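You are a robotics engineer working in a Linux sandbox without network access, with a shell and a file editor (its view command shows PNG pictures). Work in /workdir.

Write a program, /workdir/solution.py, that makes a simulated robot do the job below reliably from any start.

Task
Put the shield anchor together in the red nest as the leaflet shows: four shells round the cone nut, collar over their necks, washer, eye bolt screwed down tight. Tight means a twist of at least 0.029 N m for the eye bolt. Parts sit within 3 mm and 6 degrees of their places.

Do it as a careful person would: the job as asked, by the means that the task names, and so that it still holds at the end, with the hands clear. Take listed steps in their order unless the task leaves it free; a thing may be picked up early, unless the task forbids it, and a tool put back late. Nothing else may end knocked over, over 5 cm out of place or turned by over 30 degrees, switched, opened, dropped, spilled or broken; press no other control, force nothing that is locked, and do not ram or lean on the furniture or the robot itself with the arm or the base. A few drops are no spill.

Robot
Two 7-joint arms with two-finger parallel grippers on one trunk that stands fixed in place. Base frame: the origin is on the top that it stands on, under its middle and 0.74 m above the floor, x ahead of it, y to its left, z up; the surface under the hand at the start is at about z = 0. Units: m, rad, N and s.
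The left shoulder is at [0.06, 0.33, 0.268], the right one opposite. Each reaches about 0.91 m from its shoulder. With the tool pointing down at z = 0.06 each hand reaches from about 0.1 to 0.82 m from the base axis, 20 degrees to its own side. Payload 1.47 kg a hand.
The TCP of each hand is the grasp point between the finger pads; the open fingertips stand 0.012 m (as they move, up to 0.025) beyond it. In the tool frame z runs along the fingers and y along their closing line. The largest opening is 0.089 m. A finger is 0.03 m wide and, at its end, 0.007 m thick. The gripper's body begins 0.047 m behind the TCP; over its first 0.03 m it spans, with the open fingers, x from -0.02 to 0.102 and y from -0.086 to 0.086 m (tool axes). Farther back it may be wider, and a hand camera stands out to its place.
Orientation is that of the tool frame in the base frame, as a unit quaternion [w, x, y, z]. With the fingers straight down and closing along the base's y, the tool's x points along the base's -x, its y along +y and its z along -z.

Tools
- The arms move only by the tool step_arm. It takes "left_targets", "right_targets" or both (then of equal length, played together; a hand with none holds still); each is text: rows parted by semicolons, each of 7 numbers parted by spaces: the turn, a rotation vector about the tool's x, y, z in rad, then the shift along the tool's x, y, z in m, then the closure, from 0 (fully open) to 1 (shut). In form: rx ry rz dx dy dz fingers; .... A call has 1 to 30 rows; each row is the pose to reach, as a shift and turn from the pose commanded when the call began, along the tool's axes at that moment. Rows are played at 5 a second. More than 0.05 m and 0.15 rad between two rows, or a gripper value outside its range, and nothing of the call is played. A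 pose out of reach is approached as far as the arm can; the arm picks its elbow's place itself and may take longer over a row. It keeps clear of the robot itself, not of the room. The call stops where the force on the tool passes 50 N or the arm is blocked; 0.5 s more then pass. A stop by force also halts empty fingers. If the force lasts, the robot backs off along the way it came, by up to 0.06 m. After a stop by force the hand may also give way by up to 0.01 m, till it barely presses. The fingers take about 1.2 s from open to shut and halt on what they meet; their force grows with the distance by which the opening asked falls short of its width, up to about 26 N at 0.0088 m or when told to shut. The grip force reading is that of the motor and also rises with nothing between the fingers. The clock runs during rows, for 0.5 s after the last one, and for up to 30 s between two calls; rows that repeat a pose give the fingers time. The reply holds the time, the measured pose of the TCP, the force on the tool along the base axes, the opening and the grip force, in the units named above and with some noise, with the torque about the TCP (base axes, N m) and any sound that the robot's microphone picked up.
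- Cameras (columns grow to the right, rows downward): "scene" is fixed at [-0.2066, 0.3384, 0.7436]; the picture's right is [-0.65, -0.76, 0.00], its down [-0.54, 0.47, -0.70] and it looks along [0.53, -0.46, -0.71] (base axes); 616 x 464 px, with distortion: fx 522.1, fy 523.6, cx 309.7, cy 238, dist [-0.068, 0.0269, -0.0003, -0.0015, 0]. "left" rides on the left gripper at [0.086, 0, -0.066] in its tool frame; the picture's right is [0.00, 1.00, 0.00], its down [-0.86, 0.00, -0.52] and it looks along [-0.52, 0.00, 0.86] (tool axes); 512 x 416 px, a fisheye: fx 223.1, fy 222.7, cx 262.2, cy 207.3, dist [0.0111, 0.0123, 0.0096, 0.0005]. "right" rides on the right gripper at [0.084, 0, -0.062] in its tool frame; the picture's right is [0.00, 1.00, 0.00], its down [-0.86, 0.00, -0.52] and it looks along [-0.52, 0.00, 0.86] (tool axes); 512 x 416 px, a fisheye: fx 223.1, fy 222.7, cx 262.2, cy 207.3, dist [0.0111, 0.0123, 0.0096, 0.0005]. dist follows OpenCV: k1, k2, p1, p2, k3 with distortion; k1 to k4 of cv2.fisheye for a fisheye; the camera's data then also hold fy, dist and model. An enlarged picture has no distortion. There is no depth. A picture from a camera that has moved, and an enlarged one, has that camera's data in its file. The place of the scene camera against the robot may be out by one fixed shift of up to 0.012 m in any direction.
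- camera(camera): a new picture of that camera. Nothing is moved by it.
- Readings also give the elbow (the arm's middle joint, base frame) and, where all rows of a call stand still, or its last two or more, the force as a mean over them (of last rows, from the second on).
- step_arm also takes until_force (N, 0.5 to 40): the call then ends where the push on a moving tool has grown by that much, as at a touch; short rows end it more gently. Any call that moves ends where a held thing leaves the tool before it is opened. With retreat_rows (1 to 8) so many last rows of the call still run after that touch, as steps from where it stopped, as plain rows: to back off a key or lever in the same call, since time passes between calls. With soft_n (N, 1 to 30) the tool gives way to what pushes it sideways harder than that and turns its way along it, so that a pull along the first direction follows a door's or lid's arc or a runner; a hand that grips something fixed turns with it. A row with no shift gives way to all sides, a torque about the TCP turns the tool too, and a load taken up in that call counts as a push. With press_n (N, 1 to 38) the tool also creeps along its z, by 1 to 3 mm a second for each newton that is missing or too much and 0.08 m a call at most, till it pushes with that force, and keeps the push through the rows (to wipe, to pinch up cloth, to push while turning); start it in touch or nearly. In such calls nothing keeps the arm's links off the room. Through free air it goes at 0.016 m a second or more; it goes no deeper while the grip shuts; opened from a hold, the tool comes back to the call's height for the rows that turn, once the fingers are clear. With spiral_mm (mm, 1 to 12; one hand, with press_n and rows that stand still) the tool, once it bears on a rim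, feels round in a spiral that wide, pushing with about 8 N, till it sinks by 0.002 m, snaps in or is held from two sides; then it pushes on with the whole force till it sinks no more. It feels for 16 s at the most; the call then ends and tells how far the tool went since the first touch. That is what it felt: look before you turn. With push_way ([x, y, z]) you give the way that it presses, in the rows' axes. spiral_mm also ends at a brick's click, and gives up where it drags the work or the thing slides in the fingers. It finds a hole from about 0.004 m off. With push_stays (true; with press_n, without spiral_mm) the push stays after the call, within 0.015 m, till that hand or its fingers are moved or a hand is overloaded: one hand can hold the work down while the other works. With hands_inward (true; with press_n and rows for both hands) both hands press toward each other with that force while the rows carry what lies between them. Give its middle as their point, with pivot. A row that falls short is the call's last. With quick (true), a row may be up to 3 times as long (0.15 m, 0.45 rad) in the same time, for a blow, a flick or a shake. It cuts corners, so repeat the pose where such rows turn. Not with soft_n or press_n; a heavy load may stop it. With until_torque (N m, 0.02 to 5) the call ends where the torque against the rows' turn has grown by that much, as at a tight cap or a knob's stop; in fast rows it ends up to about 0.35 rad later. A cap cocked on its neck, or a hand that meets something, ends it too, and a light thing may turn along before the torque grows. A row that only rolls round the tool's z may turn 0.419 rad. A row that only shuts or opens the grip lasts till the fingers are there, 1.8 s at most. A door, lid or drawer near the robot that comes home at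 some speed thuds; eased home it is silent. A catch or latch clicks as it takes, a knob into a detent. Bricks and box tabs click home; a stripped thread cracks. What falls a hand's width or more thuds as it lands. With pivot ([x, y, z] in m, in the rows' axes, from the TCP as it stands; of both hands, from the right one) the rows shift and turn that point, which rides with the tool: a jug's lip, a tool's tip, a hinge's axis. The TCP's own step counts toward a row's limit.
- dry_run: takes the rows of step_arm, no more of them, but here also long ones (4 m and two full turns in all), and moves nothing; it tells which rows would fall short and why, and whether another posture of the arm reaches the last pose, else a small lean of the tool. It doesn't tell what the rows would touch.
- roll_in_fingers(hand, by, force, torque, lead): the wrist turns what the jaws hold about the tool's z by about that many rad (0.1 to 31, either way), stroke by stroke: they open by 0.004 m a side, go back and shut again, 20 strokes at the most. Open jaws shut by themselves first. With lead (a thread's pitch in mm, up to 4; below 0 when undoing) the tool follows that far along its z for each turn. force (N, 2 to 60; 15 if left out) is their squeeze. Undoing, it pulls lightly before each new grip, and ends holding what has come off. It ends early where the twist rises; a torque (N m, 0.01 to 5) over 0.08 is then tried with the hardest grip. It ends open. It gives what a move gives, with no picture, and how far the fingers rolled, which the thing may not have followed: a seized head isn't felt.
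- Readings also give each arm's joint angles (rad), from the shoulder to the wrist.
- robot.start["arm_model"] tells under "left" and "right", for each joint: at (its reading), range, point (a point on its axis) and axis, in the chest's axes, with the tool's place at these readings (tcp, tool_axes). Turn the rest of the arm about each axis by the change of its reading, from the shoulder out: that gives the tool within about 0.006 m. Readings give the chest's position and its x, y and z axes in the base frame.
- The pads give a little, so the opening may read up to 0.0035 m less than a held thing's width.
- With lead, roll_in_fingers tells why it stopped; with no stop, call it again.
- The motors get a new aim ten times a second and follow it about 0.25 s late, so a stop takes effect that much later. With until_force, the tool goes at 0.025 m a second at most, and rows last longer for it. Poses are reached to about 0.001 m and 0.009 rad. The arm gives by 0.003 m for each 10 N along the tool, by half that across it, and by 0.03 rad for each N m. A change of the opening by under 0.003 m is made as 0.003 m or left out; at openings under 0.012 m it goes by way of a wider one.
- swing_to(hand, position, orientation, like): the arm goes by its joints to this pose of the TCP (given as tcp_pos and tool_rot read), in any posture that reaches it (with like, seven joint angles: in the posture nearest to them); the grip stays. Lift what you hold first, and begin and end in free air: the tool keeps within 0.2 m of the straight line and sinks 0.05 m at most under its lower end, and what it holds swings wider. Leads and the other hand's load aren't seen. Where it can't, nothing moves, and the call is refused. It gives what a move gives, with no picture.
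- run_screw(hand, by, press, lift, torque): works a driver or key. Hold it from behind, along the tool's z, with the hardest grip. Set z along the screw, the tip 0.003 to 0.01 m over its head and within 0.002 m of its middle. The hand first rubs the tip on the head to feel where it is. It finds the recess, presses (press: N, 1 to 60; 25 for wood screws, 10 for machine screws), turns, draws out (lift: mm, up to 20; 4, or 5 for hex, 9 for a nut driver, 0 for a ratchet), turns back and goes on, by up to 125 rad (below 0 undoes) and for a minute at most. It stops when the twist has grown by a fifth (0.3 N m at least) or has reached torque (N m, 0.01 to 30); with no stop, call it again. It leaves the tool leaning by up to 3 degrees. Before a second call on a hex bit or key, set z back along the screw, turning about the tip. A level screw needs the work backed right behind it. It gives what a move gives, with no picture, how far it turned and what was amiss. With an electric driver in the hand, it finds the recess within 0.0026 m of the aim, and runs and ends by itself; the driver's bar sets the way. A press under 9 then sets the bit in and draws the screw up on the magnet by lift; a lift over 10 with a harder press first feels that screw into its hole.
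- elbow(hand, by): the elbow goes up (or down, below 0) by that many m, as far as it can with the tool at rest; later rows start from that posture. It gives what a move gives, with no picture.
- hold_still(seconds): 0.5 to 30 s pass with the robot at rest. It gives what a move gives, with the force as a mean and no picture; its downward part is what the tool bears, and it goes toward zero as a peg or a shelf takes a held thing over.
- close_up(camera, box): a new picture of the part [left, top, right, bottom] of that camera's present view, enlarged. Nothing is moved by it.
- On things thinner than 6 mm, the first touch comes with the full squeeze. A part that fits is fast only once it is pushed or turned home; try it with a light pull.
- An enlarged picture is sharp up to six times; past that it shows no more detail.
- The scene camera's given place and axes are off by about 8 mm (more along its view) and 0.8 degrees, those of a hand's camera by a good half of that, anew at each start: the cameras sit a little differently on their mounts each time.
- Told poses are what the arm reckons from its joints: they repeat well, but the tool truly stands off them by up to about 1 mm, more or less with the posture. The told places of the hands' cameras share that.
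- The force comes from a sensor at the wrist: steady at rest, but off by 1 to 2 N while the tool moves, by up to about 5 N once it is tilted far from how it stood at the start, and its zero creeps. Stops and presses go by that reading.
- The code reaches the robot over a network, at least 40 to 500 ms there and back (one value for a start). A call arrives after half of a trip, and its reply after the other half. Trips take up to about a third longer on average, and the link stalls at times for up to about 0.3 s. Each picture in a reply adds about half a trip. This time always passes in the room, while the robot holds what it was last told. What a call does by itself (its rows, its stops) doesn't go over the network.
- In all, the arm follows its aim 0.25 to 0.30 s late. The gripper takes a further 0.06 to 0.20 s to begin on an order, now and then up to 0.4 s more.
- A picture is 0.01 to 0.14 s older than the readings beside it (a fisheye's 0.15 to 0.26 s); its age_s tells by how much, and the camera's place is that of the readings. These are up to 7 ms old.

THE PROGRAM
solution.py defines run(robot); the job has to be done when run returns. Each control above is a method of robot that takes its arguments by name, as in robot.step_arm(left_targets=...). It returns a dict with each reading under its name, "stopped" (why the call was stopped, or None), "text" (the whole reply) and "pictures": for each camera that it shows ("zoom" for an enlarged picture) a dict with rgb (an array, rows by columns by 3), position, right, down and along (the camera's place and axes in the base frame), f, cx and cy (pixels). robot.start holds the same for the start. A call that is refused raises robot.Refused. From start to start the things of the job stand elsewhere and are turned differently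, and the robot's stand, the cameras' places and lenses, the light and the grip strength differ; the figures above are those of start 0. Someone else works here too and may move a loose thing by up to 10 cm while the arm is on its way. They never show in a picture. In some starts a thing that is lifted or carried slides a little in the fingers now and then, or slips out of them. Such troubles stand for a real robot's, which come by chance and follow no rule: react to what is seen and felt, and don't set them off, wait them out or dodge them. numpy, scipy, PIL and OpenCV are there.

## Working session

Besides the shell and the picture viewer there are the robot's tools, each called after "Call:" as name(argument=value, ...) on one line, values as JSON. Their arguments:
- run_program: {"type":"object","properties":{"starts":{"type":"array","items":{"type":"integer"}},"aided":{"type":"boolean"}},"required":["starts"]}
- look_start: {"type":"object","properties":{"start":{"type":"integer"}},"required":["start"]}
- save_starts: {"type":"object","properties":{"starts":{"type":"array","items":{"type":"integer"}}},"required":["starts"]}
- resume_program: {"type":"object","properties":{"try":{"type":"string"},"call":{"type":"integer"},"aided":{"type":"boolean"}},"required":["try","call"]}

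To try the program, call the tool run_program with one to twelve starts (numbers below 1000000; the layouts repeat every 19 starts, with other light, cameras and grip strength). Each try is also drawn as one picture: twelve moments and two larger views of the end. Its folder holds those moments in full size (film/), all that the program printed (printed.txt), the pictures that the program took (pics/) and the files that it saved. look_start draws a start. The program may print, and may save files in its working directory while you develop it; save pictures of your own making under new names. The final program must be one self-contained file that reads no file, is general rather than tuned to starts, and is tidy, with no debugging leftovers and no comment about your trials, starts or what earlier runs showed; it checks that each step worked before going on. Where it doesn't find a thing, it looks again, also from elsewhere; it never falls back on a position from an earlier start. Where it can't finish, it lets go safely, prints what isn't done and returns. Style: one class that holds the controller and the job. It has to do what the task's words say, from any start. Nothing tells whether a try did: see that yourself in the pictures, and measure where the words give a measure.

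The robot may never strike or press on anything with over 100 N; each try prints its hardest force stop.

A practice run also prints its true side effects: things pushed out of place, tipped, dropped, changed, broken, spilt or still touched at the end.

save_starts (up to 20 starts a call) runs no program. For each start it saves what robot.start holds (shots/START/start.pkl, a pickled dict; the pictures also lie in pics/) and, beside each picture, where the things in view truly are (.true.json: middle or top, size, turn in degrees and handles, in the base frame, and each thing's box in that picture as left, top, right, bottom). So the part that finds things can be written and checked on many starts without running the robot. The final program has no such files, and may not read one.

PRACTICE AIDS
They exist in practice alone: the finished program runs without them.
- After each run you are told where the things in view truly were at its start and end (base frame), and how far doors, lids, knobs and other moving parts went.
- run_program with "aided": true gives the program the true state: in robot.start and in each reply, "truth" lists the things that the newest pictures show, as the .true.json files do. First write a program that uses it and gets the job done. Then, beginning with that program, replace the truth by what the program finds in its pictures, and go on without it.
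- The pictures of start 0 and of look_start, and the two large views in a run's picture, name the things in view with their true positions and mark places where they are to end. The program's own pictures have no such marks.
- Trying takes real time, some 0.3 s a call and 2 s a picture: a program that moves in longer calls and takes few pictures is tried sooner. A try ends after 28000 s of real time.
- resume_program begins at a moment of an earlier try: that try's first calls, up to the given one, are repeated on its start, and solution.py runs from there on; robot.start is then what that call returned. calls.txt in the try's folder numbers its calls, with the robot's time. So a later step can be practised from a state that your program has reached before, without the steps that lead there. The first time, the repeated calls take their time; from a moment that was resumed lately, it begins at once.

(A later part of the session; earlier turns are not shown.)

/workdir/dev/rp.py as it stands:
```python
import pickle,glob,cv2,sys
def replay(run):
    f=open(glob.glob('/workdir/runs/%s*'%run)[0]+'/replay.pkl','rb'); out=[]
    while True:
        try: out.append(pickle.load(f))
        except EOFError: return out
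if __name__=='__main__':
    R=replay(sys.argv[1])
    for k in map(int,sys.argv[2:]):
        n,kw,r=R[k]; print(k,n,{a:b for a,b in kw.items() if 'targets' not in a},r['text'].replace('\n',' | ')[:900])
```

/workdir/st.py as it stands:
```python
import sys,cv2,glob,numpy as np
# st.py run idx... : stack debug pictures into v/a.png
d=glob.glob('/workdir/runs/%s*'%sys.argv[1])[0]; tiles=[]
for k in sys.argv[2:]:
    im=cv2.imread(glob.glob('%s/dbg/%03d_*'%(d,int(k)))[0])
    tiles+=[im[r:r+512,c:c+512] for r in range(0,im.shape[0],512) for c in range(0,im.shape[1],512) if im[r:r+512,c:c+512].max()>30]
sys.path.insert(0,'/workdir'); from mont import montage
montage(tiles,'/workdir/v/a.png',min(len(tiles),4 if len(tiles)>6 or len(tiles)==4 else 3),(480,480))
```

```bash
cd /workdir && python dev/rp.py 026_start9 432 433 434 435 436 437 438 | cut -c1-520; python st.py 026_start9 40 48 56
```

```text
432 step_arm {} t: 740.4 | left_tcp_pos: [0.2466, 0.094, 0.0261] | left_tool_rot: [0.006, -0.108, 0.994, -0.004] | left_wrist_force: [0.0, -0.4, -0.2] | left_ft_torque: [0.04, 0.01, 0.02] | left_gripper_width: 0.0327 | left_finger_force: 0.0 | left_joint angles: [1.182, -0.089, -0.298, 2.862, -0.093, 0.353, -1.955] | left_elbow: [0.0831, 0.314, 0.5641] | right_tcp_pos: [0.2803, -0.4096, 0.3104] | right_tool_rot: [-0.001, 0.709, -0.706, -0.001] | right_wrist_force: [-0.3, 0.0, 0.9] | right_ft_torque: [0.01, -0.05, -
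433 step_arm {'until_force': 4} t: 741.8 | left_tcp_pos: [0.2469, 0.0936, 0.0255] | left_tool_rot: [0.006, -0.108, 0.994, -0.004] | left_wrist_force: [-0.1, -0.4, 0.4] | left_ft_torque: [0.04, 0.0, 0.02] | left_gripper_width: 0.0327 | left_finger_force: 0.1 | left_joint angles: [1.183, -0.084, -0.298, 2.861, -0.089, 0.351, -1.957] | left_elbow: [0.0841, 0.312, 0.5641] | right_tcp_pos: [0.2803, -0.4096, 0.3104] | right_tool_rot: [-0.001, 0.709, -0.706, -0.001] | right_wrist_force: [-0.3, 0.0, 0.8] | right_ft_torque:
434 step_arm {} t: 742.9 | left_tcp_pos: [0.2467, 0.094, 0.0265] | left_tool_rot: [0.006, -0.108, 0.994, -0.004] | left_wrist_force: [0.0, -0.3, -0.1] | left_ft_torque: [0.02, 0.0, 0.02] | left_gripper_width: 0.0327 | left_finger_force: 0.1 | left_joint angles: [1.182, -0.089, -0.297, 2.861, -0.093, 0.354, -1.955] | left_elbow: [0.0832, 0.314, 0.5641] | right_tcp_pos: [0.2803, -0.4097, 0.3104] | right_tool_rot: [-0.001, 0.709, -0.706, -0.001] | right_wrist_force: [-0.2, 0.2, 0.7] | right_ft_torque: [-0.02, -0.04, -
435 step_arm {} t: 743.9 | left_tcp_pos: [0.2467, 0.0939, 0.0265] | left_tool_rot: [0.006, -0.108, 0.994, -0.004] | left_wrist_force: [0.1, -0.3, -0.2] | left_ft_torque: [0.03, 0.01, 0.02] | left_gripper_width: 0.0327 | left_finger_force: 0.1 | left_joint angles: [1.182, -0.089, -0.297, 2.861, -0.093, 0.354, -1.955] | left_elbow: [0.0832, 0.314, 0.5641] | right_tcp_pos: [0.2803, -0.4097, 0.3104] | right_tool_rot: [-0.001, 0.709, -0.706, -0.001] | right_wrist_force: [-0.4, 0.1, 0.8] | right_ft_torque: [0.0, -0.07, -
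436 step_arm {} t: 744.9 | left_tcp_pos: [0.2467, 0.0939, 0.0254] | left_tool_rot: [0.006, -0.108, 0.994, -0.004] | left_wrist_force: [0.1, -0.5, 0.0] | left_ft_torque: [0.04, 0.0, 0.03] | left_gripper_width: 0.0327 | left_finger_force: 0.1 | left_joint angles: [1.182, -0.084, -0.297, 2.861, -0.089, 0.349, -1.957] | left_elbow: [0.0839, 0.312, 0.5641] | right_tcp_pos: [0.2803, -0.4097, 0.3104] | right_tool_rot: [-0.001, 0.709, -0.706, -0.001] | right_wrist_force: [-0.1, 0.1, 1.0] | right_ft_torque: [0.0, -0.02, 0.0
437 step_arm {} t: 746.5 | left_tcp_pos: [0.2467, 0.0934, 0.0256] | left_tool_rot: [0.005, -0.108, 0.994, 0.001] | left_wrist_force: [0.2, -0.4, -0.1] | left_mean force: [-0.12, -0.42, 0.41] | left_ft_torque: [0.05, -0.02, 0.02] | left_gripper_width: 0.0063 | left_finger_force: 26.5 | left_joint angles: [1.182, -0.08, -0.295, 2.854, -0.093, 0.363, -1.951] | left_elbow: [0.084, 0.311, 0.564] | right_tcp_pos: [0.2803, -0.4096, 0.3104] | right_tool_rot: [-0.001, 0.709, -0.706, -0.001] | right_wrist_force: [-0.2, 0.3, 
438 step_arm {} t: 748.1 | left_tcp_pos: [0.2468, 0.0934, 0.0255] | left_tool_rot: [0.005, -0.108, 0.994, 0.001] | left_wrist_force: [-0.1, -0.4, -0.2] | left_mean force: [-0.08, -0.36, -0.17] | left_ft_torque: [0.05, -0.02, 0.02] | left_gripper_width: 0.032 | left_finger_force: 0.1 | left_joint angles: [1.182, -0.08, -0.295, 2.854, -0.093, 0.363, -1.95] | left_elbow: [0.084, 0.311, 0.564] | right_tcp_pos: [0.2803, -0.4096, 0.3104] | right_tool_rot: [-0.001, 0.709, -0.706, -0.001] | right_wrist_force: [-0.1, 0.1, 0
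```

View /workdir/v/a.png

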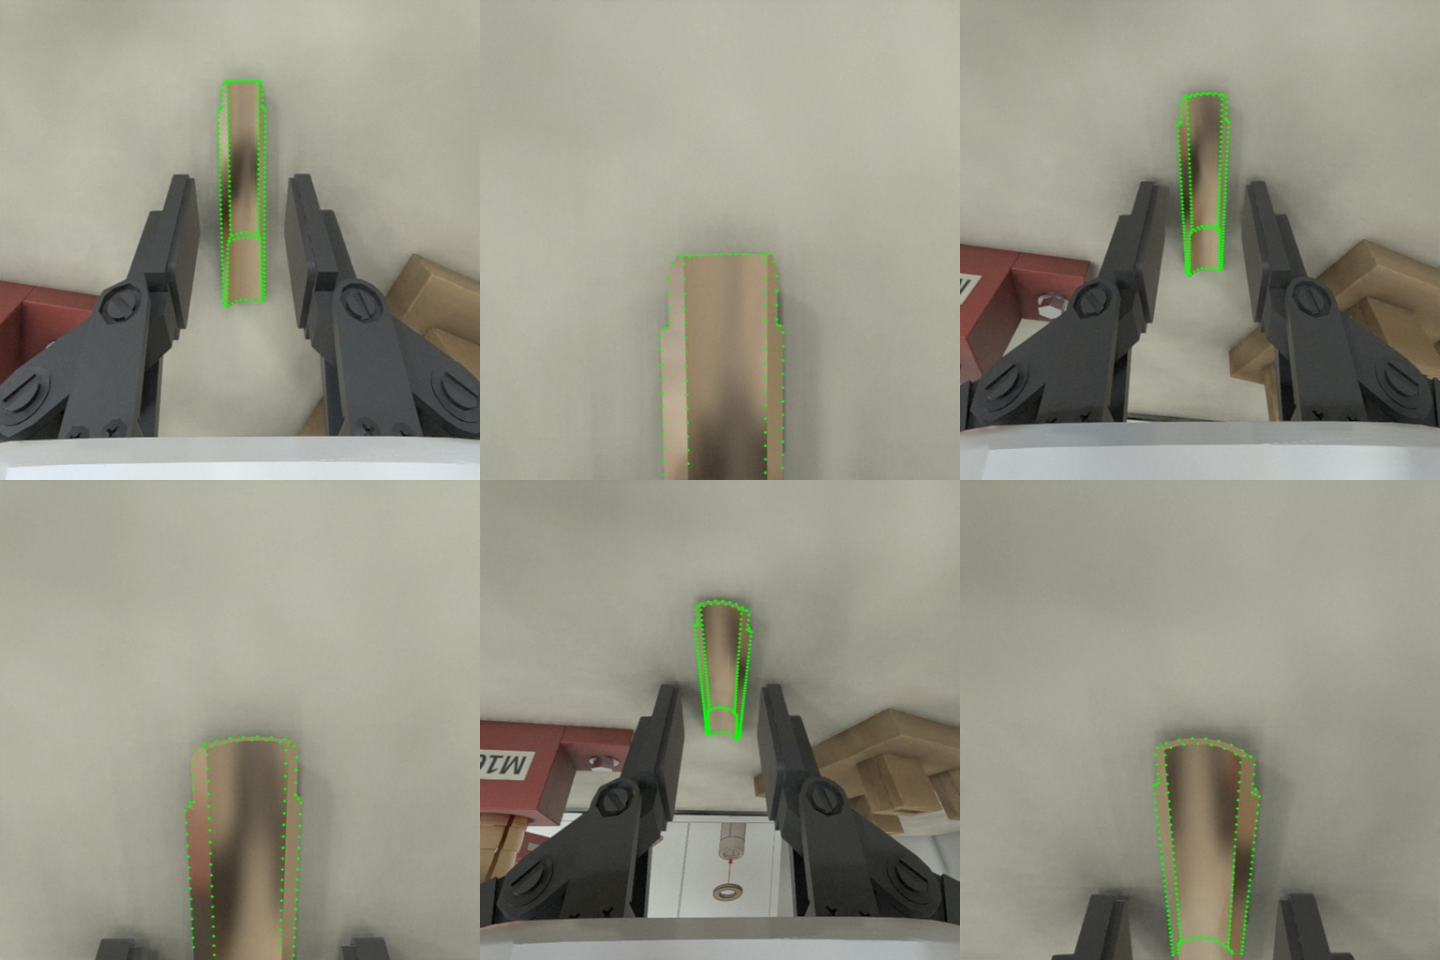

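```bash
cd /workdir && ls && wc -l src/* && cat build.sh
```

```text
__pycache__
build.sh
cases
data
dev
ed.py
lg.py
mont.py
pics
runs
shots
solution.py
src
src_025
st.py
start0
v
  181 src/p1_geometry.py
  145 src/p2_models.py
  377 src/p3_vision.py
  132 src/p4_motion.py
  710 src/p5_job.py
 1545 total
#!/bin/bash
# ./build.sh dev | final
cd /workdir; cat src/p[1-5]*.py > /tmp/sol.py
[ "$1" = dev ] && cat dev/tail.py >> /tmp/sol.py
python -m py_compile /tmp/sol.py && cp /tmp/sol.py solution.py && wc -l solution.py
```

```bash
cd /workdir && cat src/p5_job.py
```

```text
# ----------------------------------------------------------------------------- the job

class AnchorFitter:
    """Drives the hands, keeps track of the things and puts the anchor together.

    A step that does not come out as it should raises RuntimeError, and the job goes on
    from whatever the hands then hold and the cameras see.
    """

    def __init__(self, robot):
        self.robot = robot
        self.hands = [Record(name=name, side=side, foot=np.array([60.0, 330 * side, 0]), opening=OPEN,
                             load=None, held_width=0, calibrated=False) for name, side in (('left', 1), ('right', -1))]
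        self.hands[0].other, self.hands[1].other = self.hands[::-1]
        self.read(robot.start)
        for hand in self.hands:
            hand.arm = arm_of(robot.start['arm_model'][hand.name], robot.start['chest position'])
            hand.lens = robot.start['pictures'][hand.name]
            hand.mount = hand.told_mount = inverse(hand.pose) @ camera_pose(hand.lens)
        self.trunk = [thing('mast', MAST, frame()), thing('foot of the mast', MAST_FOOT, frame()),
                      *[thing('foot of an arm', ARM_FOOT, frame(hand.foot)) for hand in self.hands]]
        self.leaflet, self.nest = thing('leaflet', LEAFLET), thing('nest', NEST)
        self.bolt_holder, self.shell_holder = thing('bolt holder', BOLT_HOLDER), thing('shell holder', SHELL_HOLDER)
        self.fixtures = [self.leaflet, self.nest, self.bolt_holder, self.shell_holder]
        self.shells = [thing(f'shell {number}', SHELL) for number in (1, 2, 3, 4)]
        self.nut, self.collar = thing('cone nut', NUT), thing('collar', COLLAR)
        self.washer, self.bolt = thing('washer', WASHER), thing('eye bolt', BOLT)
        self.parts = [self.nut, *self.shells, self.collar, self.washer, self.bolt]
        for part in self.parts:
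            part.seated, part.spin = False, 0
        self.chosen, self.failed = [], []

    def known(self, *without):
        """The things whose places are known."""
        return [item for item in self.trunk + self.fixtures + self.parts
                if item.pose is not None and not any(item is other for other in without)]

    def stack(self):
        return [part for part in self.parts if part.seated]

    def holder(self, part):
        return next((hand for hand in self.hands if hand.load is part), None)

    # ---- moving

    def read(self, reply):
        for hand in self.hands:
            w, x, y, z = reply[f'{hand.name}_tool_rot']
            hand.pose = frame(1000 * np.array(reply[f'{hand.name}_tcp_pos']), Rotation.from_quat([x, y, z, w]).as_rotvec())
            hand.width = 1000 * reply[f'{hand.name}_gripper_width']
            hand.shape = hand_shape(round(hand.width))
            hand.joints = np.array(reply[f'{hand.name}_joint angles'])
            hand.force, hand.torque = np.array(reply[f'{hand.name}_wrist_force']), np.array(reply[f'{hand.name}_ft_torque'])
            if hand.load:
                hand.load.pose = hand.pose @ hand.hold

    @staticmethod
    def rows(hand, poses):
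        moves = inverse(hand.pose) @ np.array(poses)
        turns = turn_of(moves)
        for before, turn in zip(turns, turns[1:]):
            if norm(turn - before) > PI:                          # past half a turn: keep counting up
                turn -= 2 * PI * unit(turn)
        table = np.c_[turns, moves[:, :3, 3] / 1000, np.full(len(moves), 1 - hand.opening / OPEN)]
        return {f'{hand.name}_targets': ';'.join(' '.join(f'{value:.5f}' for value in row) for row in table)}

    def play(self, hand, poses, **options):
        """Moves the hand through the poses, and tells whether a limit in the options ended that early."""
        for first in range(0, len(poses), 20):
            reply = self.robot.step_arm(**self.rows(hand, poses[first:first + 20]), **options)
            self.read(reply)
            for each in self.hands:
                if each.load and each.width < each.held_width - 3:
                    lost, each.load = each.load, None
                    raise RuntimeError(f'the {lost.name} slipped out of the {each.name} hand')
            if reply['stopped'] and not options:
                raise RuntimeError(f'the {hand.name} arm was stopped: {reply["stopped"]}')
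            if reply['stopped']:
                return True
        return False

    def set_fingers(self, hand, opening):
        if abs(hand.opening - opening) > 1:
            hand.opening = opening
            self.play(hand, [hand.pose] * 2)

    def settle(self, hand, goal, point=(0, 0, 24)):
        """Goes straight to the goal, and makes up for what this point of the tool falls short by."""
        for _ in range(3):
            if norm(carry(goal, point) - carry(hand.pose, point)) < 0.25 and apart(goal, hand.pose) < 1.5:
                break
            self.play(hand, straight(hand.pose, goal, 15) + [goal])

    def feel(self, hand, goal, step, force=4):
        """Goes straight towards the goal, and tells whether it touched something on the way."""
        return self.play(hand, straight(hand.pose, goal, step), until_force=force)

    def bodies(self, hand, opening):
        """The hand and its load, in the tool frame."""
        if hand.load:
            return [Record(shape=hand.shape, pose=frame()), Record(shape=hand.load.shape, pose=hand.hold)]
        return [Record(shape=hand_shape(round(opening)), pose=frame())]

    def route(self, hand, goal, opening):
        """The clearest way to the goal: up, across and down."""
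        bodies, obstacles = self.bodies(hand, opening), [*self.known(hand.load), hand.other]
        points, ways = surface(bodies), []
        if apart(hand.pose, goal) < 25:
            return straight(hand.pose, goal)
        for height in (125, 170, 225, 280):
            start, end = (raised(pose, max(0, height - carry(pose, points)[:, 2].min())) for pose in (hand.pose, goal))
            across = sweep(hand, start, end)
            gap = clearance(bodies, across, obstacles)
            ways.append((min(gap, 22) - height / 100, straight(hand.pose, start) + across + straight(end, goal, 30)))
            if gap >= 22:
                break
        merit, way = max(ways, key=lambda way: way[0])
        return way if merit > 2 else None

    def head_for(self, hand, goal, opening):
        """Takes the clearest way to the goal, and tells whether the hand got there."""
        way = self.route(hand, goal, opening)
        if way is None:
            raise RuntimeError(f'there is no clear way for the {hand.name} hand')
        if apart(hand.pose, goal) > 3:
            hand.opening = hand.opening if hand.load else opening
            self.play(hand, way + [goal])
        if not hand.load:
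            self.set_fingers(hand, opening)
        return apart(hand.pose, goal) < 15

    def travel(self, hand, goal, opening=OPEN):
        if not self.head_for(hand, goal, opening):
            raise RuntimeError(f'the {hand.name} hand fell short of its goal')

    def park(self, *hands):
        for hand in hands:
            if not self.head_for(hand, parked(hand), OPEN) or norm(hand.joints - HOME) > 0.3:
                self.swing_home(hand)

    def swing_home(self, hand):
        """Parks a hand that is in free air, by its joints, so that the elbow ends tucked in."""
        goal = parked(hand)
        turn = np.roll(Rotation.from_matrix(goal[:3, :3]).as_quat(), 1)
        try:
            self.read(self.robot.swing_to(hand=hand.name, position=list(goal[:3, 3] / 1000),
                                          orientation=list(turn), like=list(HOME)))
        except self.robot.Refused as refusal:
            print(f'The {hand.name} arm keeps its posture: {refusal}')

    def choose(self, plans, obstacles, moving=0.2):
        """The cheapest plan whose poses are clear of the obstacles and within the arm's reach."""
        for plan in plans:
            plan.gap = plan.elbow = None
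            plan.cost += moving * min(1, apart(plan.hand.pose, plan.poses[0]) / 40)
            plan.cost += sum(0.5 * max(0, 1 - apart(tried.poses[-1], plan.poses[-1]) / 60)
                             for tried in self.failed if tried.hand is plan.hand)
        refusals = 0
        while plans and refusals < 10:
            plan = min(plans, key=lambda plan: plan.cost)
            if plan.cost > 12:
                break
            if plan.gap is None:
                plan.gap = clearance(self.bodies(plan.hand, plan.opening), plan.poses, obstacles)
                plan.cost += 5 / max(plan.gap + 0.3, 0.01) - 0.15
            elif plan.elbow is None:
                way = sweep(plan.hand, plan.hand.pose, plan.poses[0]) + plan.poses
                plan.elbow, plan.wrist = forecast(plan.hand, way)
                plan.cost += np.clip((plan.elbow - ELBOW_ROOM) / 13, 0, 3) ** 2
                plan.cost += np.clip((0.5 - plan.wrist) / 0.2, 0, 2) ** 2
            elif self.reaches(plan):
                self.chosen.append(plan)
                return plan
            else:
                refusals += 1
                for other in plans:
                    if other.hand is plan.hand:
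                        other.cost += 1 / max(apart(other.poses[-1], plan.poses[-1]) / 20, 0.01) ** 2
        raise RuntimeError('no hand has a clear way there')

    def reaches(self, plan):
        way = self.route(plan.hand, plan.poses[0], plan.opening)
        if way is None:
            return False
        way = way[:-1][::len(way) // 14 + 1] + [plan.poses[0], plan.poses[-1]]
        return 'fall short' not in self.robot.dry_run(**self.rows(plan.hand, way))['text']

    # ---- looking

    def look(self, hand, centre=None, radius=None, drift=0.01):
        """A list of one view from the hand's camera: all it sees, or the part round a centre if that shows."""
        if centre is None:
            picture = self.robot.camera(camera=hand.name)['pictures'][hand.name]
        else:
            camera, size = hand.pose @ hand.mount, np.array(hand.lens['rgb'].shape[1::-1])
            pixel = project(hand.lens, camera, centre)
            if norm(pixel - size / 2) > 235 or not 10 < pixel[1] < 0.8 * size[1]:
                return []
            half = hand.lens['f'] * radius / norm(centre - camera[:3, 3])
            box = np.clip(np.round([*(pixel - half), *(pixel + half)]), 0, [*size, *size])
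            picture = self.robot.close_up(camera=hand.name, box=[int(side) for side in box])['pictures']['zoom']
        return [Record(image=features(picture['rgb']), lens=picture, drift=drift, fields={}, blind=False,
                       camera=camera_pose(picture) @ inverse(hand.told_mount) @ hand.mount,
                       hands=[Record(shape=each.shape, pose=each.pose) for each in self.hands])]

    def calibrate(self, hand):
        """Finds how the camera truly sits on the hand, from where it shows the open fingers."""
        wide = self.look(hand)
        close = [view for y in (-46, 46) for view in self.look(hand, carry(hand.pose, (0, y, -5)), 30)]
        for view in wide + close:
            view.camera, view.hands = hand.told_mount, []
        fingers = Record(shape=finger_outline(), kind=Record(size=60), pose=frame(),
                         axes=frame((0, 0, -10), turn_of(hand.told_mount)), slack=np.array([3.5, 3.5, 7, 0.008, 0.008, 0.008]))
        align(fingers, wide)
        fit([fingers], wide, (2, 1.5, 1))
        fit([fingers], close, (1.5, 1, 0.6, 0.4, 0.3))
        if fingers.match > 0.75:
            hand.mount, hand.calibrated = inverse(fingers.pose) @ hand.told_mount, True

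    def survey(self, wanted):
        """Finds afresh all that is loose, and looks again from elsewhere while a part is missing."""
        self.park(*self.hands)
        loose = self.fixtures + [part for part in self.parts if not part.seated]
        for shift, height in ((0, 310), (-60, 270), (30, 340)):
            wide, near = [], [[], [], []]
            for x, y, heading in ((300, 170, -2.5), (280, 410, PI / 2), (290, 170, 0)):
                for hand in self.hands:
                    self.travel(hand, downward((x + shift, y * hand.side, height), heading * hand.side))
                    if not hand.calibrated:
                        self.calibrate(hand)
                wide += [view for hand in self.hands if hand.calibrated for view in self.look(hand, drift=0.7)]
                for fixture, views in zip(self.fixtures[1:], near):
                    if fixture.pose is not None:
                        views += self.close_ups(middle(fixture), fixture.kind.size + 35)
            while loose:
                item = loose.pop()
                item.pose = item.pose if item is self.nest else None
            if all(hand.calibrated for hand in self.hands) and self.find_fixtures(wide):
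                self.find_in_holders()
                self.find_on_table(wide)
                self.find_aloft(near)
                if all(part.pose is not None for part in self.parts):
                    break
        if wanted.pose is None:
            raise RuntimeError(f'the {wanted.name} is not to be seen')

    def close_ups(self, centre, radius):
        return [view for hand in self.hands for view in self.look(hand, centre, radius, 1.5)]

    def find_fixtures(self, wide):
        for item in self.fixtures:
            if item.pose is None:
                near, step = 280 if item is self.leaflet else 50, item.kind.step
                cells = grid(np.arange(near, 620, step), np.arange(-420, 460, step))
                found = search(item.kind, cells, wide, wide, self.known())
                item.pose = found.pose if found.match > 0.42 else None
            if item is self.nest and item.pose is not None:
                refine(item, self.close_ups(middle(item), 70), self.known(item))
        return self.leaflet.pose is not None and self.nest.pose is not None

    def missing(self, sort):
        return next((part for part in self.parts if part.kind is sort and part.pose is None), None)

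    def find_in_holders(self):
        for holder, sort, slots in ((self.shell_holder, SHELL, SHELL_SLOTS), (self.bolt_holder, WASHER, [WASHER_PEG])):
            if holder.pose is None or not self.missing(sort):
                continue
            views = self.close_ups(middle(holder) + (0, 0, 25), 100)
            fit([loosened(holder, 2, 0.002, 0.03, 0.2)], views, (3, 2, 1.5), self.known(holder))
            for pose in sorted(holder.pose @ slots, key=lambda pose: min(polar(hand, pose)[0] for hand in self.hands)):
                found = loosened(thing('', sort, pose), 1, 0.01, 0.05, 0.05)
                prove(found, fit([found], views, (2.5, 1.5, 1), self.known()), self.known())
                if found.match > 0.5 and self.missing(sort):
                    adopt(self.missing(sort), found)

    def find_on_table(self, wide):
        """Tries each missing part on each patch of brass, and believes the best fits first."""
        fits, taken = [], set()
        for cells in brass_patches(wide, self.known()):
< truncated lines 280-412 >
...e @ giver.hold @ each) for each in tops)
            over_nest = max(0, 1 - norm(spot[:2] - self.nest.pose[:2, 3]) / 100)
            plans.append(Record(hand=giver, opening=0, poses=[pose, backed(pose, 110)],
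                                cost=3 * stretch(giver, pose) + taking + over_nest + z / 300))
        self.travel(giver, self.choose(plans, self.known(part)).poses[0])
        self.take(part, [giver.other])
        self.park(giver)

    # ---- putting in

    def seat(self, part, spin):
        """The pose in which the part belongs in the nest, turned by the spin."""
        return frame(self.nest.pose[:3, 3] + (0, 0, part.kind.seat), (0, 0, heading_of(self.nest.pose[:, 0]) + spin))

    def spins(self, part):
        """The turns with which the part may go in."""
        if part.kind is SHELL:
            return [spin for spin in SPINS[::6] if not any(shell.seated and shell.spin == spin for shell in self.shells)]
        return SPINS[::6] + WIND_UP if part is self.bolt else SPINS

    def entry(self, part, spin):
        """The pose from which the part goes down: centred on whatever it has to go over or into."""
        pose = raised(self.seat(part, spin), part.kind.entry)
        under = self.shells if part is self.collar else [self.collar] if part is self.washer else [self.washer] * (part is self.bolt)
        if under:
            pose[:2, 3] = np.mean([top(item)[:2] for item in under], 0)
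        return pose

    def watch(self, hand, part):
        """Puts the hand where its camera has the part's seat in view from the side."""
        plans, focus = [], np.r_[self.nest.pose[:2, 3], 60 if part is self.nut else 110]
        for heading, distance in grid(hand.side * np.radians([60, 75, 90, 105, 120]), (215, 260)):
            pose = downward(focus + distance * np.array([np.cos(heading), np.sin(heading), 0.75]), heading)
            plans.append(Record(hand=hand, opening=OPEN, poses=[pose], cost=strain(hand, pose) + distance / 200))
        self.travel(hand, self.choose(plans, [*self.known(), hand.other]).poses[0])

    def sight(self, hand, part, axes, slack):
        """Measures the part together with the nest and what is in it, from both hands."""
        spots = [(np.r_[self.nest.pose[:2, 3], 35], 50)]
        if part.kind is not NUT:
            spots.append((np.r_[self.nest.pose[:2, 3], 125], 38))
        if part is self.bolt:
            spots.append((top(part) - (0, 0, 45), 55))
        views = [view for centre, radius in spots for view in self.look(hand, centre, radius)]
        views += self.look(hand.other, (spots[0][0] + top(part)) / 2, norm(top(part) - spots[0][0]) / 2 + 45, 1.5)
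        below = [item for item in self.stack() if item is not part]
        others = self.known(part, self.nest, *below)
        for reaches, slackness in (((3, 2, 1.2), 1.5), ((1.2, 0.8, 0.6), 0.5)):
            before = self.nest.pose
            views = fit([loosened(self.nest, slackness, 0.001, 0.01, 0.1)], views, reaches, self.known(self.nest))
            for item in below:
                item.pose = self.nest.pose @ inverse(before) @ item.pose
        part.axes, part.slack = axes, np.array(slack)
        beside = [loosened(item, 0.5, 0.015, 0.03, 0.3, frame(item.pose[:3, 3])) for item in below]
        track(part, [loosened(self.nest, 0.3, 0.001, 0.003), *beside], views, others)

    def put_in(self, part):
        hand, sort = self.holder(part), part.kind
        aside = frame((14 * (sort is SHELL), 0, 0))
        plans = []
        for spin in self.spins(part):
            poses = [raised(self.entry(part, spin) @ aside, 18), raised(self.seat(part, spin), sort.release)]
            poses = [pose @ inverse(hand.hold) for pose in poses]
            plans.append(Record(hand=hand, opening=0, poses=poses, spin=spin,
                                cost=strain(hand, poses[1]) - 0.25 * hand.side * poses[1][1, 0]))
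        self.park(hand.other)
        plan = self.choose(plans, self.known(part, self.nest, *self.stack()))
        part.spin = plan.spin
        self.travel(hand, plan.poses[0])
        self.watch(hand.other, part)
        for _ in range(3):
            self.sight(hand, part, hand.pose @ frame((0, 0, 15)), (2, 0.4, 2.5, 0.01, 0.06, 0.03))
            if part.match < 0.4:
                raise RuntimeError(f'the {part.name} is not to be seen in the fingers')
            hand.hold = inverse(hand.pose) @ part.pose
            tool = inverse(hand.hold)
            entry, foot = self.entry(part, plan.spin), carry(hand.hold, (0, 0, sort.shape.low[2]))
            self.settle(hand, entry @ aside @ tool, foot)
            if sort is SHELL:
                self.feel(hand, entry @ tool, 1.5, 3)
                self.settle(hand, entry @ tool, foot)
            home = raised(self.seat(part, plan.spin), sort.release - 2 * (sort is not SHELL))
            if part is self.washer:
                home[:2, 3] = entry[:2, 3]
            self.feel(hand, home @ tool, 2, 8)
            if part.pose[2, 3] - self.seat(part, 0)[2, 3] < sort.release + 2:
                break
            self.play(hand, straight(hand.pose, entry @ tool, 8) + straight(entry @ tool, raised(entry @ aside, 18) @ tool, 8))
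        else:
            raise RuntimeError(f'the {part.name} does not go in')
        self.release(hand, 45)
        self.check_seated(hand, part, 0.4)
        if not part.seated:
            raise RuntimeError(f'the {part.name} does not sit right')

    def check_seated(self, hand, part, least_match):
        seat = raised(self.seat(part, part.spin), part.kind.release * (part is self.bolt))
        part.pose = seat.copy()
        self.sight(hand, part, frame(seat[:3, 3]), (1, 1, 3, 0.015, 0.015, 0.04))
        offset = norm(middle(part) - carry(seat, part.kind.middle))
        part.seated = part.match > least_match and offset < 2.5 and part.pose[2, 2] > np.cos(0.08)

    def install(self, part):
        if part.seated:
            return
        if not self.holder(part):
            self.pick_up(part)
        if self.holder(part).end != 'top':
            self.hand_over(part)
        self.put_in(part)

    # ---- screwing

    def eye_grip(self, hand):
        """The upright grip on the eye that leaves the wrist most room to turn it clockwise."""
        centre = self.bolt.pose[:3, 3] + (0, 0, 35 + fingertip(BOLT.grips[0].width))
        azimuth = heading_of(centre - hand.foot)
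        twist = STROKE[0] - (STROKE[0] + azimuth - heading_of(self.bolt.pose[:, 0])) % PI
        return downward(centre, azimuth + twist)

    def reach_eye(self):
        """Brings the better placed hand down round the eye, open wide enough to roll past it."""
        plans = []
        self.park(*self.hands)
        for hand in self.hands:
            grip = self.eye_grip(hand)
            first = grip @ frame(turn=(0, 0, polar(hand, grip)[3] - STROKE[0]))
            poses = [backed(grip, 55), *helix(first, STROKE[0] - STROKE[1], 0, 0.3), grip]
            plans.append(Record(hand=hand, opening=WIDE, poses=poses, cost=stretch(hand, grip)))
        plan = self.choose(plans, self.known(*self.stack()))
        self.travel(plan.hand, plan.poses[0], WIDE)
        self.bolt_gap(plan.hand)
        if self.feel(plan.hand, plan.poses[-1], 5):
            raise RuntimeError('the fingers met something on the way to the eye')
        return plan.hand

    def bolt_gap(self, hand):
        """Measures how far the bolt still stands over its seat."""
        self.sight(hand, self.bolt, frame(self.bolt.pose[:3, 3]), (1, 1, 3, 0.015, 0.015, 0.05))
        if self.bolt.match < 0.4:
            raise RuntimeError('the eye bolt is not to be seen in the nest')
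        return self.bolt.pose[2, 3] - self.seat(self.bolt, 0)[2, 3]

    @staticmethod
    def roll_to(hand, twist):
        return helix(hand.pose, polar(hand, hand.pose)[3] - twist, 0, 0.4)

    def turn_eye(self, hand, angle, pitch=0, press=0):
        """Turns the eye clockwise, stroke by stroke, and tells the twist felt at the end of the last."""
        while angle > 0:
            grip = self.eye_grip(hand)
            start = polar(hand, grip)[3]
            stroke = min(angle, start - STROKE[1])
            angle -= stroke
            self.play(hand, self.roll_to(hand, start) + [grip])
            self.set_fingers(hand, 0)
            if abs(hand.width - BOLT.grips[0].width) > 2.5:
                raise RuntimeError('the fingers did not shut on the eye')
            if press:
                self.play(hand, [hand.pose] * 5 + helix(hand.pose, stroke, pitch, 0.15), press_n=press)
            else:
                self.play(hand, helix(hand.pose, stroke, pitch, 0.25))
            torque = hand.torque[2]
            self.set_fingers(hand, WIDE)
            height = max(self.bolt.pose[2, 3] - pitch * stroke / (2 * PI), self.seat(self.bolt, 0)[2, 3])
            self.bolt.pose = frame((*self.bolt.pose[:2, 3], height), (0, 0, heading_of(grip[:, 0]) - stroke))
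        return torque - hand.torque[2]

    def run_in(self, hand):
        gap = self.bolt_gap(hand)
        while gap > 0.7:
            self.turn_eye(hand, 2 * PI * min(gap + 0.5, 6.5) / PITCH, PITCH)
            gap, before = self.bolt_gap(hand), gap
            if gap > max(0.7, before - 0.3):
                raise RuntimeError('the eye bolt does not go down as it is turned')

    def tighten(self, hand):
        """The anchor turns freely in the nest, so the hand presses it down to turn against its friction."""
        twists = []
        for press in (12, 12, 12, 12, 15, 15, 18, 18):
            twists.append(self.turn_eye(hand, 0.45, press=press))
            if len(twists) >= 3 and np.median(twists[-3:]) > 2 * TIGHT:
                return
        raise RuntimeError('the eye bolt does not come tight')

    def seam_turn(self, hand):
        """Rolls the camera round the anchor, and tells how far anticlockwise of the nest's corners the seams are."""
        seams = 0
        for twist in np.array([-3, -1, 1, 3]) * PI / 4:
            self.play(hand, self.roll_to(hand, twist))
            sleeve = loosened(thing('sleeve', SLEEVE, frame(self.nest.pose[:3, 3])), 2, 0.01, 0.001, 0.1)
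            views = fit([sleeve], self.look(hand, middle(sleeve), 40), (2.5, 1.5, 0.8), [self.nest, self.bolt])
            seams += sum(seam_direction(sleeve, view) for view in views)
        if abs(seams) < 1.2:
            raise RuntimeError('the seams between the shells are not to be seen')
        return wrap(np.angle(seams) / 4 - heading_of(self.nest.pose[:, 0]) - PI / 4, PI / 2)

    def square(self, hand):
        """Turns the tight anchor on until its seams and its eye stand as the leaflet shows them."""
        for _ in range(5):
            turn = self.seam_turn(hand)
            eye = heading_of(self.bolt.pose[:, 0]) - heading_of(self.nest.pose[:, 1])
            if abs(wrap(eye - turn, PI)) > 1:
                turn += PI / 2
            if abs(turn) < 0.025:
                return
            self.turn_eye(hand, turn % PI - 0.01)
        raise RuntimeError('the anchor does not come square to the nest')

    def screw_down(self, bolt):
        hand = self.reach_eye()
        self.run_in(hand)
        self.tighten(hand)
        self.square(hand)
        if self.bolt_gap(hand) > 1:
            raise RuntimeError(f'the {bolt.name} stands over its seat')
        self.release(hand, 60)

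    # ---- the whole job

    def put_down(self, hand):
        """Sets the hand's load down on a free spot of the table, as low as it will go."""
        plans, points = [], surface(self.bodies(hand, 0))
        for x, y, twist, lean in grid(np.arange(150, 451, 50), np.arange(-300, 301, 50), (-PI / 2, PI / 2), LEANS):
            pose = downward((x, y, 0), heading_of((x, y) - hand.foot[:2]) + twist) @ frame(turn=(0, lean, 0))
            pose = raised(pose, -carry(pose, points)[:, 2].min())
            height = carry(pose @ hand.hold, hand.load.kind.middle)[2]
            plans.append(Record(hand=hand, opening=0, poses=[raised(pose, 130), raised(pose, 60), pose],
                                cost=strain(hand, pose) + height / 12))
        self.park(hand.other)
        plan = self.choose(plans, self.known(hand.load))
        self.travel(hand, plan.poses[0])
        self.feel(hand, raised(plan.poses[-1], -3), 4)
        self.release(hand, 60)

    def draw_back(self):
        """Takes empty hands away from whatever they were at."""
        for hand in self.hands:
            if not hand.load and hand.opening < OPEN:
                self.release(hand, np.clip(260 - hand.pose[2, 3], 60, 110))

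    def recover(self, part, start_afresh):
        """Clears the hands after a trouble, and forgets where the part is unless it shows in the nest."""
        self.draw_back()
        if self.holder(part) and start_afresh:
            self.put_down(self.holder(part))
        if self.holder(part) or part.seated or self.nest.pose is None:
            return
        last_seen, part.pose = part.pose, None
        if last_seen is not None and norm(last_seen[:2, 3] - self.nest.pose[:2, 3]) < 35:
            self.park(*self.hands)
            for hand in self.hands:
                self.watch(hand, part)
            self.check_seated(self.hands[0], part, 0.6)
            if part.match <= 0.6:
                part.pose = None

    def persist(self, step, part):
        self.failed = []
        for attempt in range(8):
            self.chosen = []
            try:
                if attempt:
                    self.recover(part, attempt % 3 == 0)
                return step(part)
            except (RuntimeError, self.robot.Refused) as trouble:
                print(f'Trying again, since {trouble}.')
                self.failed += self.chosen
        raise RuntimeError(f'the {part.name} gives trouble again and again')

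    def clear_hands(self):
        self.draw_back()
        for hand in self.hands:
            if hand.load:
                self.put_down(hand)
        self.park(*self.hands)

    def run(self):
        steps = [(self.install, part, f'put in the {part.name}') for part in self.parts]
        steps.append((self.screw_down, self.bolt, 'screw the eye bolt down tight'))
        try:
            for hand in self.hands:
                self.play(hand, straight(hand.pose, raised(hand.pose, max(0, 320 - hand.pose[2, 3]))))
            for hand in self.hands:
                self.swing_home(hand)
            while steps:
                self.persist(*steps[0][:2])
                steps.pop(0)
            print('The shield anchor is together and its eye bolt is tight.')
        except (RuntimeError, self.robot.Refused) as trouble:
            print(f'Stopped, since {trouble}. Not done:', ', '.join(words for _, _, words in steps))
        try:
            self.clear_hands()
        except (RuntimeError, self.robot.Refused) as trouble:
            print(f'The hands are not clear, since {trouble}.')


def run(robot):
    AnchorFitter(robot).run()
```

```bash
cd /workdir && sed -n 278,415p src/p5_job.py
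```

```text
        fits, taken = [], set()
        for cells in brass_patches(wide, self.known()):
            views = self.close_ups(np.r_[cells.mean(0), 10], norm(np.ptp(cells, axis=0)) / 2 + 15)
            for sort in filter(self.missing, (BOLT, SHELL, NUT, WASHER, COLLAR) if views else ()):
                item = search(sort, cells, wide, views, self.known())
                if item.match > 0.42:
                    item.cells = set(map(tuple, cells[distance_to([item], np.insert(cells, 2, 10, 1), 20) < 15]))
                    item.merit += 0.5 * len(item.cells) / len(cells)
                    fits.append(item)
        for item in sorted(fits, key=lambda item: -item.merit):
            if item.merit > 1.4 and self.missing(item.kind) and len(item.cells & taken) < len(item.cells) / 2:
                adopt(self.missing(item.kind), item)
                taken |= item.cells

    def find_aloft(self, near):
        """Looks on and against the fixtures for parts that are missing, or lie at one and match badly."""
        for part in self.parts:
            if not part.seated and (part.pose is None or part.match < 0.7):
                for fixture, views in zip(self.fixtures[1:], near):
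                    if fixture.pose is None or len(views) < 2:
                        continue
                    if part.pose is None or distance_to([fixture], surface([part]), 10).min() < 10:
                        found = search_aloft(part.kind, fixture, views, self.known(part))
                        if found.match > (0.55 if part.pose is None else part.match + 0.05):
                            adopt(part, found)

    def locate(self, hand, part, slack, twins=()):
        """Measures the part, and what lies right beside it, as this hand sees them."""
        giver = self.holder(part)
        views = self.look(hand, middle(part), part.kind.size + 12)
        if part.kind is SHELL or giver:
            views += self.look(hand, top(part), 30)
        if giver:
            views += self.look(giver, middle(part), part.kind.size + 12, 2)
        beside = [loosened(item, 1.5, 0.002, 0.02, 0.3) for item in self.fixtures[1:]
                  if item.pose is not None and distance_to([item], surface([part]), 20).min() < 20]
        found = loosened(Record(**vars(part)), slack, slack / (50 if giver else 150), slack / 60, slack if giver else 0.05)
        track(found, beside, views, self.known(part, *beside))
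        try_twins(found, twins, views, self.known(part))
        if found.match < 0.48:
            raise RuntimeError(f'the {part.name} is not where it was')
        part.pose = found.pose
        if giver:
            giver.hold = inverse(giver.pose) @ part.pose

    # ---- taking hold

    def grip_plans(self, part, hands):
        """Ways to take the part: from above if it lies somewhere, by its top if a hand holds it."""
        plans, held, obstacles = [], self.holder(part), self.known(part)
        for hold in part.kind.grips[:1 if held else None]:
            for pose, end, doubt in grip_poses(part, hold):
                goal = part.pose @ pose
                if goal[2, 2] > -0.72 and not held:
                    continue
                short = shortfall(goal, hold, obstacles)
                if hold.bite - short < 1.5:
                    continue
                goal = backed(goal, short)
                hover = backed(goal, max(45, (145 - goal[2, 3]) / max(-goal[2, 2], 0.8)))
                poses = [hover, *straight(hover, backed(goal, 2), 16)]
                for hand in hands:
                    cost = strain(hand, goal) + doubt + 3 / (hold.bite - short) - 3 / hold.bite
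                    if part.kind is SHELL and end == 'top':
                        cost += min(strain(hand, self.seat(part, spin) @ pose) for spin in self.spins(part))
                    plans += [Record(hand=hand, end=end, grip=inverse(part.pose) @ goal, shallow=short > 0, poses=poses,
                                     width=hold.width, opening=max(12.5, hold.width + spare), cost=cost + extra)
                              for spare, extra in ((15, 0), (8, 0.6))]
        return plans

    def take(self, part, hands):
        """Looks at the part from close by and shuts one of the hands on it."""
        giver, plan = self.holder(part), None
        self.park(*hands)
        for _ in range(4):
            earlier, obstacles = plan, self.known(part) + [giver] * bool(giver)
            plan = self.choose(self.grip_plans(part, hands), obstacles, 1 if earlier else 0.2)
            hand = plan.hand
            if earlier and earlier.hand is hand and apart(hand.pose, plan.poses[0]) < 25:
                break
            if not giver:
                self.park(hand.other)
            self.travel(hand, plan.poses[0], plan.opening)
            self.locate(hand, part, 3, part.kind.twins if part is self.collar and not earlier else ())
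        self.set_fingers(hand, plan.opening)
        self.settle(hand, plan.poses[0])
        if self.feel(hand, backed(plan.poses[-1], 10), 5) or self.feel(hand, plan.poses[-1], 2.5):
            raise RuntimeError(f'the fingers met something on the way to the {part.name}')
        self.locate(hand, part, 1.5)
        goal = part.pose @ plan.grip
        goal[:3, :3] = plan.poses[-1][:3, :3]
        self.settle(hand, backed(goal, 2))
        if self.feel(hand, backed(goal, -2 * plan.shallow), 1):
            self.settle(hand, backed(hand.pose, 0.2 + abs(fingertip(plan.width) - fingertip(plan.opening))))
        self.set_fingers(hand, 0)
        if abs(hand.width - plan.width) > 2.5:
            self.set_fingers(hand, plan.opening)
            raise RuntimeError(f'the fingers did not shut on the {part.name}')
        if giver:
            self.release(giver, 110)
        hand.load, hand.end, hand.held_width, hand.hold = part, plan.end, hand.width, inverse(plan.grip)
        part.seated = False
        if not giver:
            if self.feel(hand, backed(hand.pose, 35), 5, 15):
                hand.load = None
                raise RuntimeError(f'the {part.name} is caught on something')
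            self.play(hand, straight(hand.pose, plan.poses[0], 25))

    def release(self, hand, retreat):
        hand.load = None
        if not hand.opening:
            self.set_fingers(hand, max(12.5, hand.width + 8, hand.held_width + 8))
        self.play(hand, straight(hand.pose, backed(hand.pose, 12), 6) + straight(backed(hand.pose, 12), backed(hand.pose, retreat), 25))

    def pick_up(self, part):
        """Takes the part; if only an awkward grip can be had, lays it in the open and takes it anew."""
        for _ in range(3):
            if part.pose is None:
                self.survey(part)
            self.take(part, self.hands)
            if self.holder(part).end != 'any':
                return
            self.put_down(self.holder(part))
            part.pose = None
        raise RuntimeError(f'the {part.name} gives no good grip')

    def hand_over(self, part):
        """One hand holds the part out level across the table, and the other takes it by the top."""
        giver, plans = self.holder(part), []
        tops = [pose for pose, _, _ in grip_poses(part, part.kind.grips[0])][::1 + 11 * part.kind.round]
        self.park(giver.other)
        for x, y, z, heading in grid((270, 320, 370), (-50, 10, 70, 130), (200, 250, 300), (1.45, 1.7, 1.95)):
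            spot = np.array([x, y * giver.side, z])
            pose = frame(spot, (0, 0, -giver.side * heading)) @ frame(turn=(0, -PI / 2, 0)) @ downward((0, 0, 0), 0)
            taking = min(stretch(giver.other, pose @ giver.hold @ each) for each in tops)
            over_nest = max(0, 1 - norm(spot[:2] - self.nest.pose[:2, 3]) / 100)
            plans.append(Record(hand=giver, opening=0, poses=[pose, backed(pose, 110)],
                                cost=3 * stretch(giver, pose) + taking + over_nest + z / 300))
```

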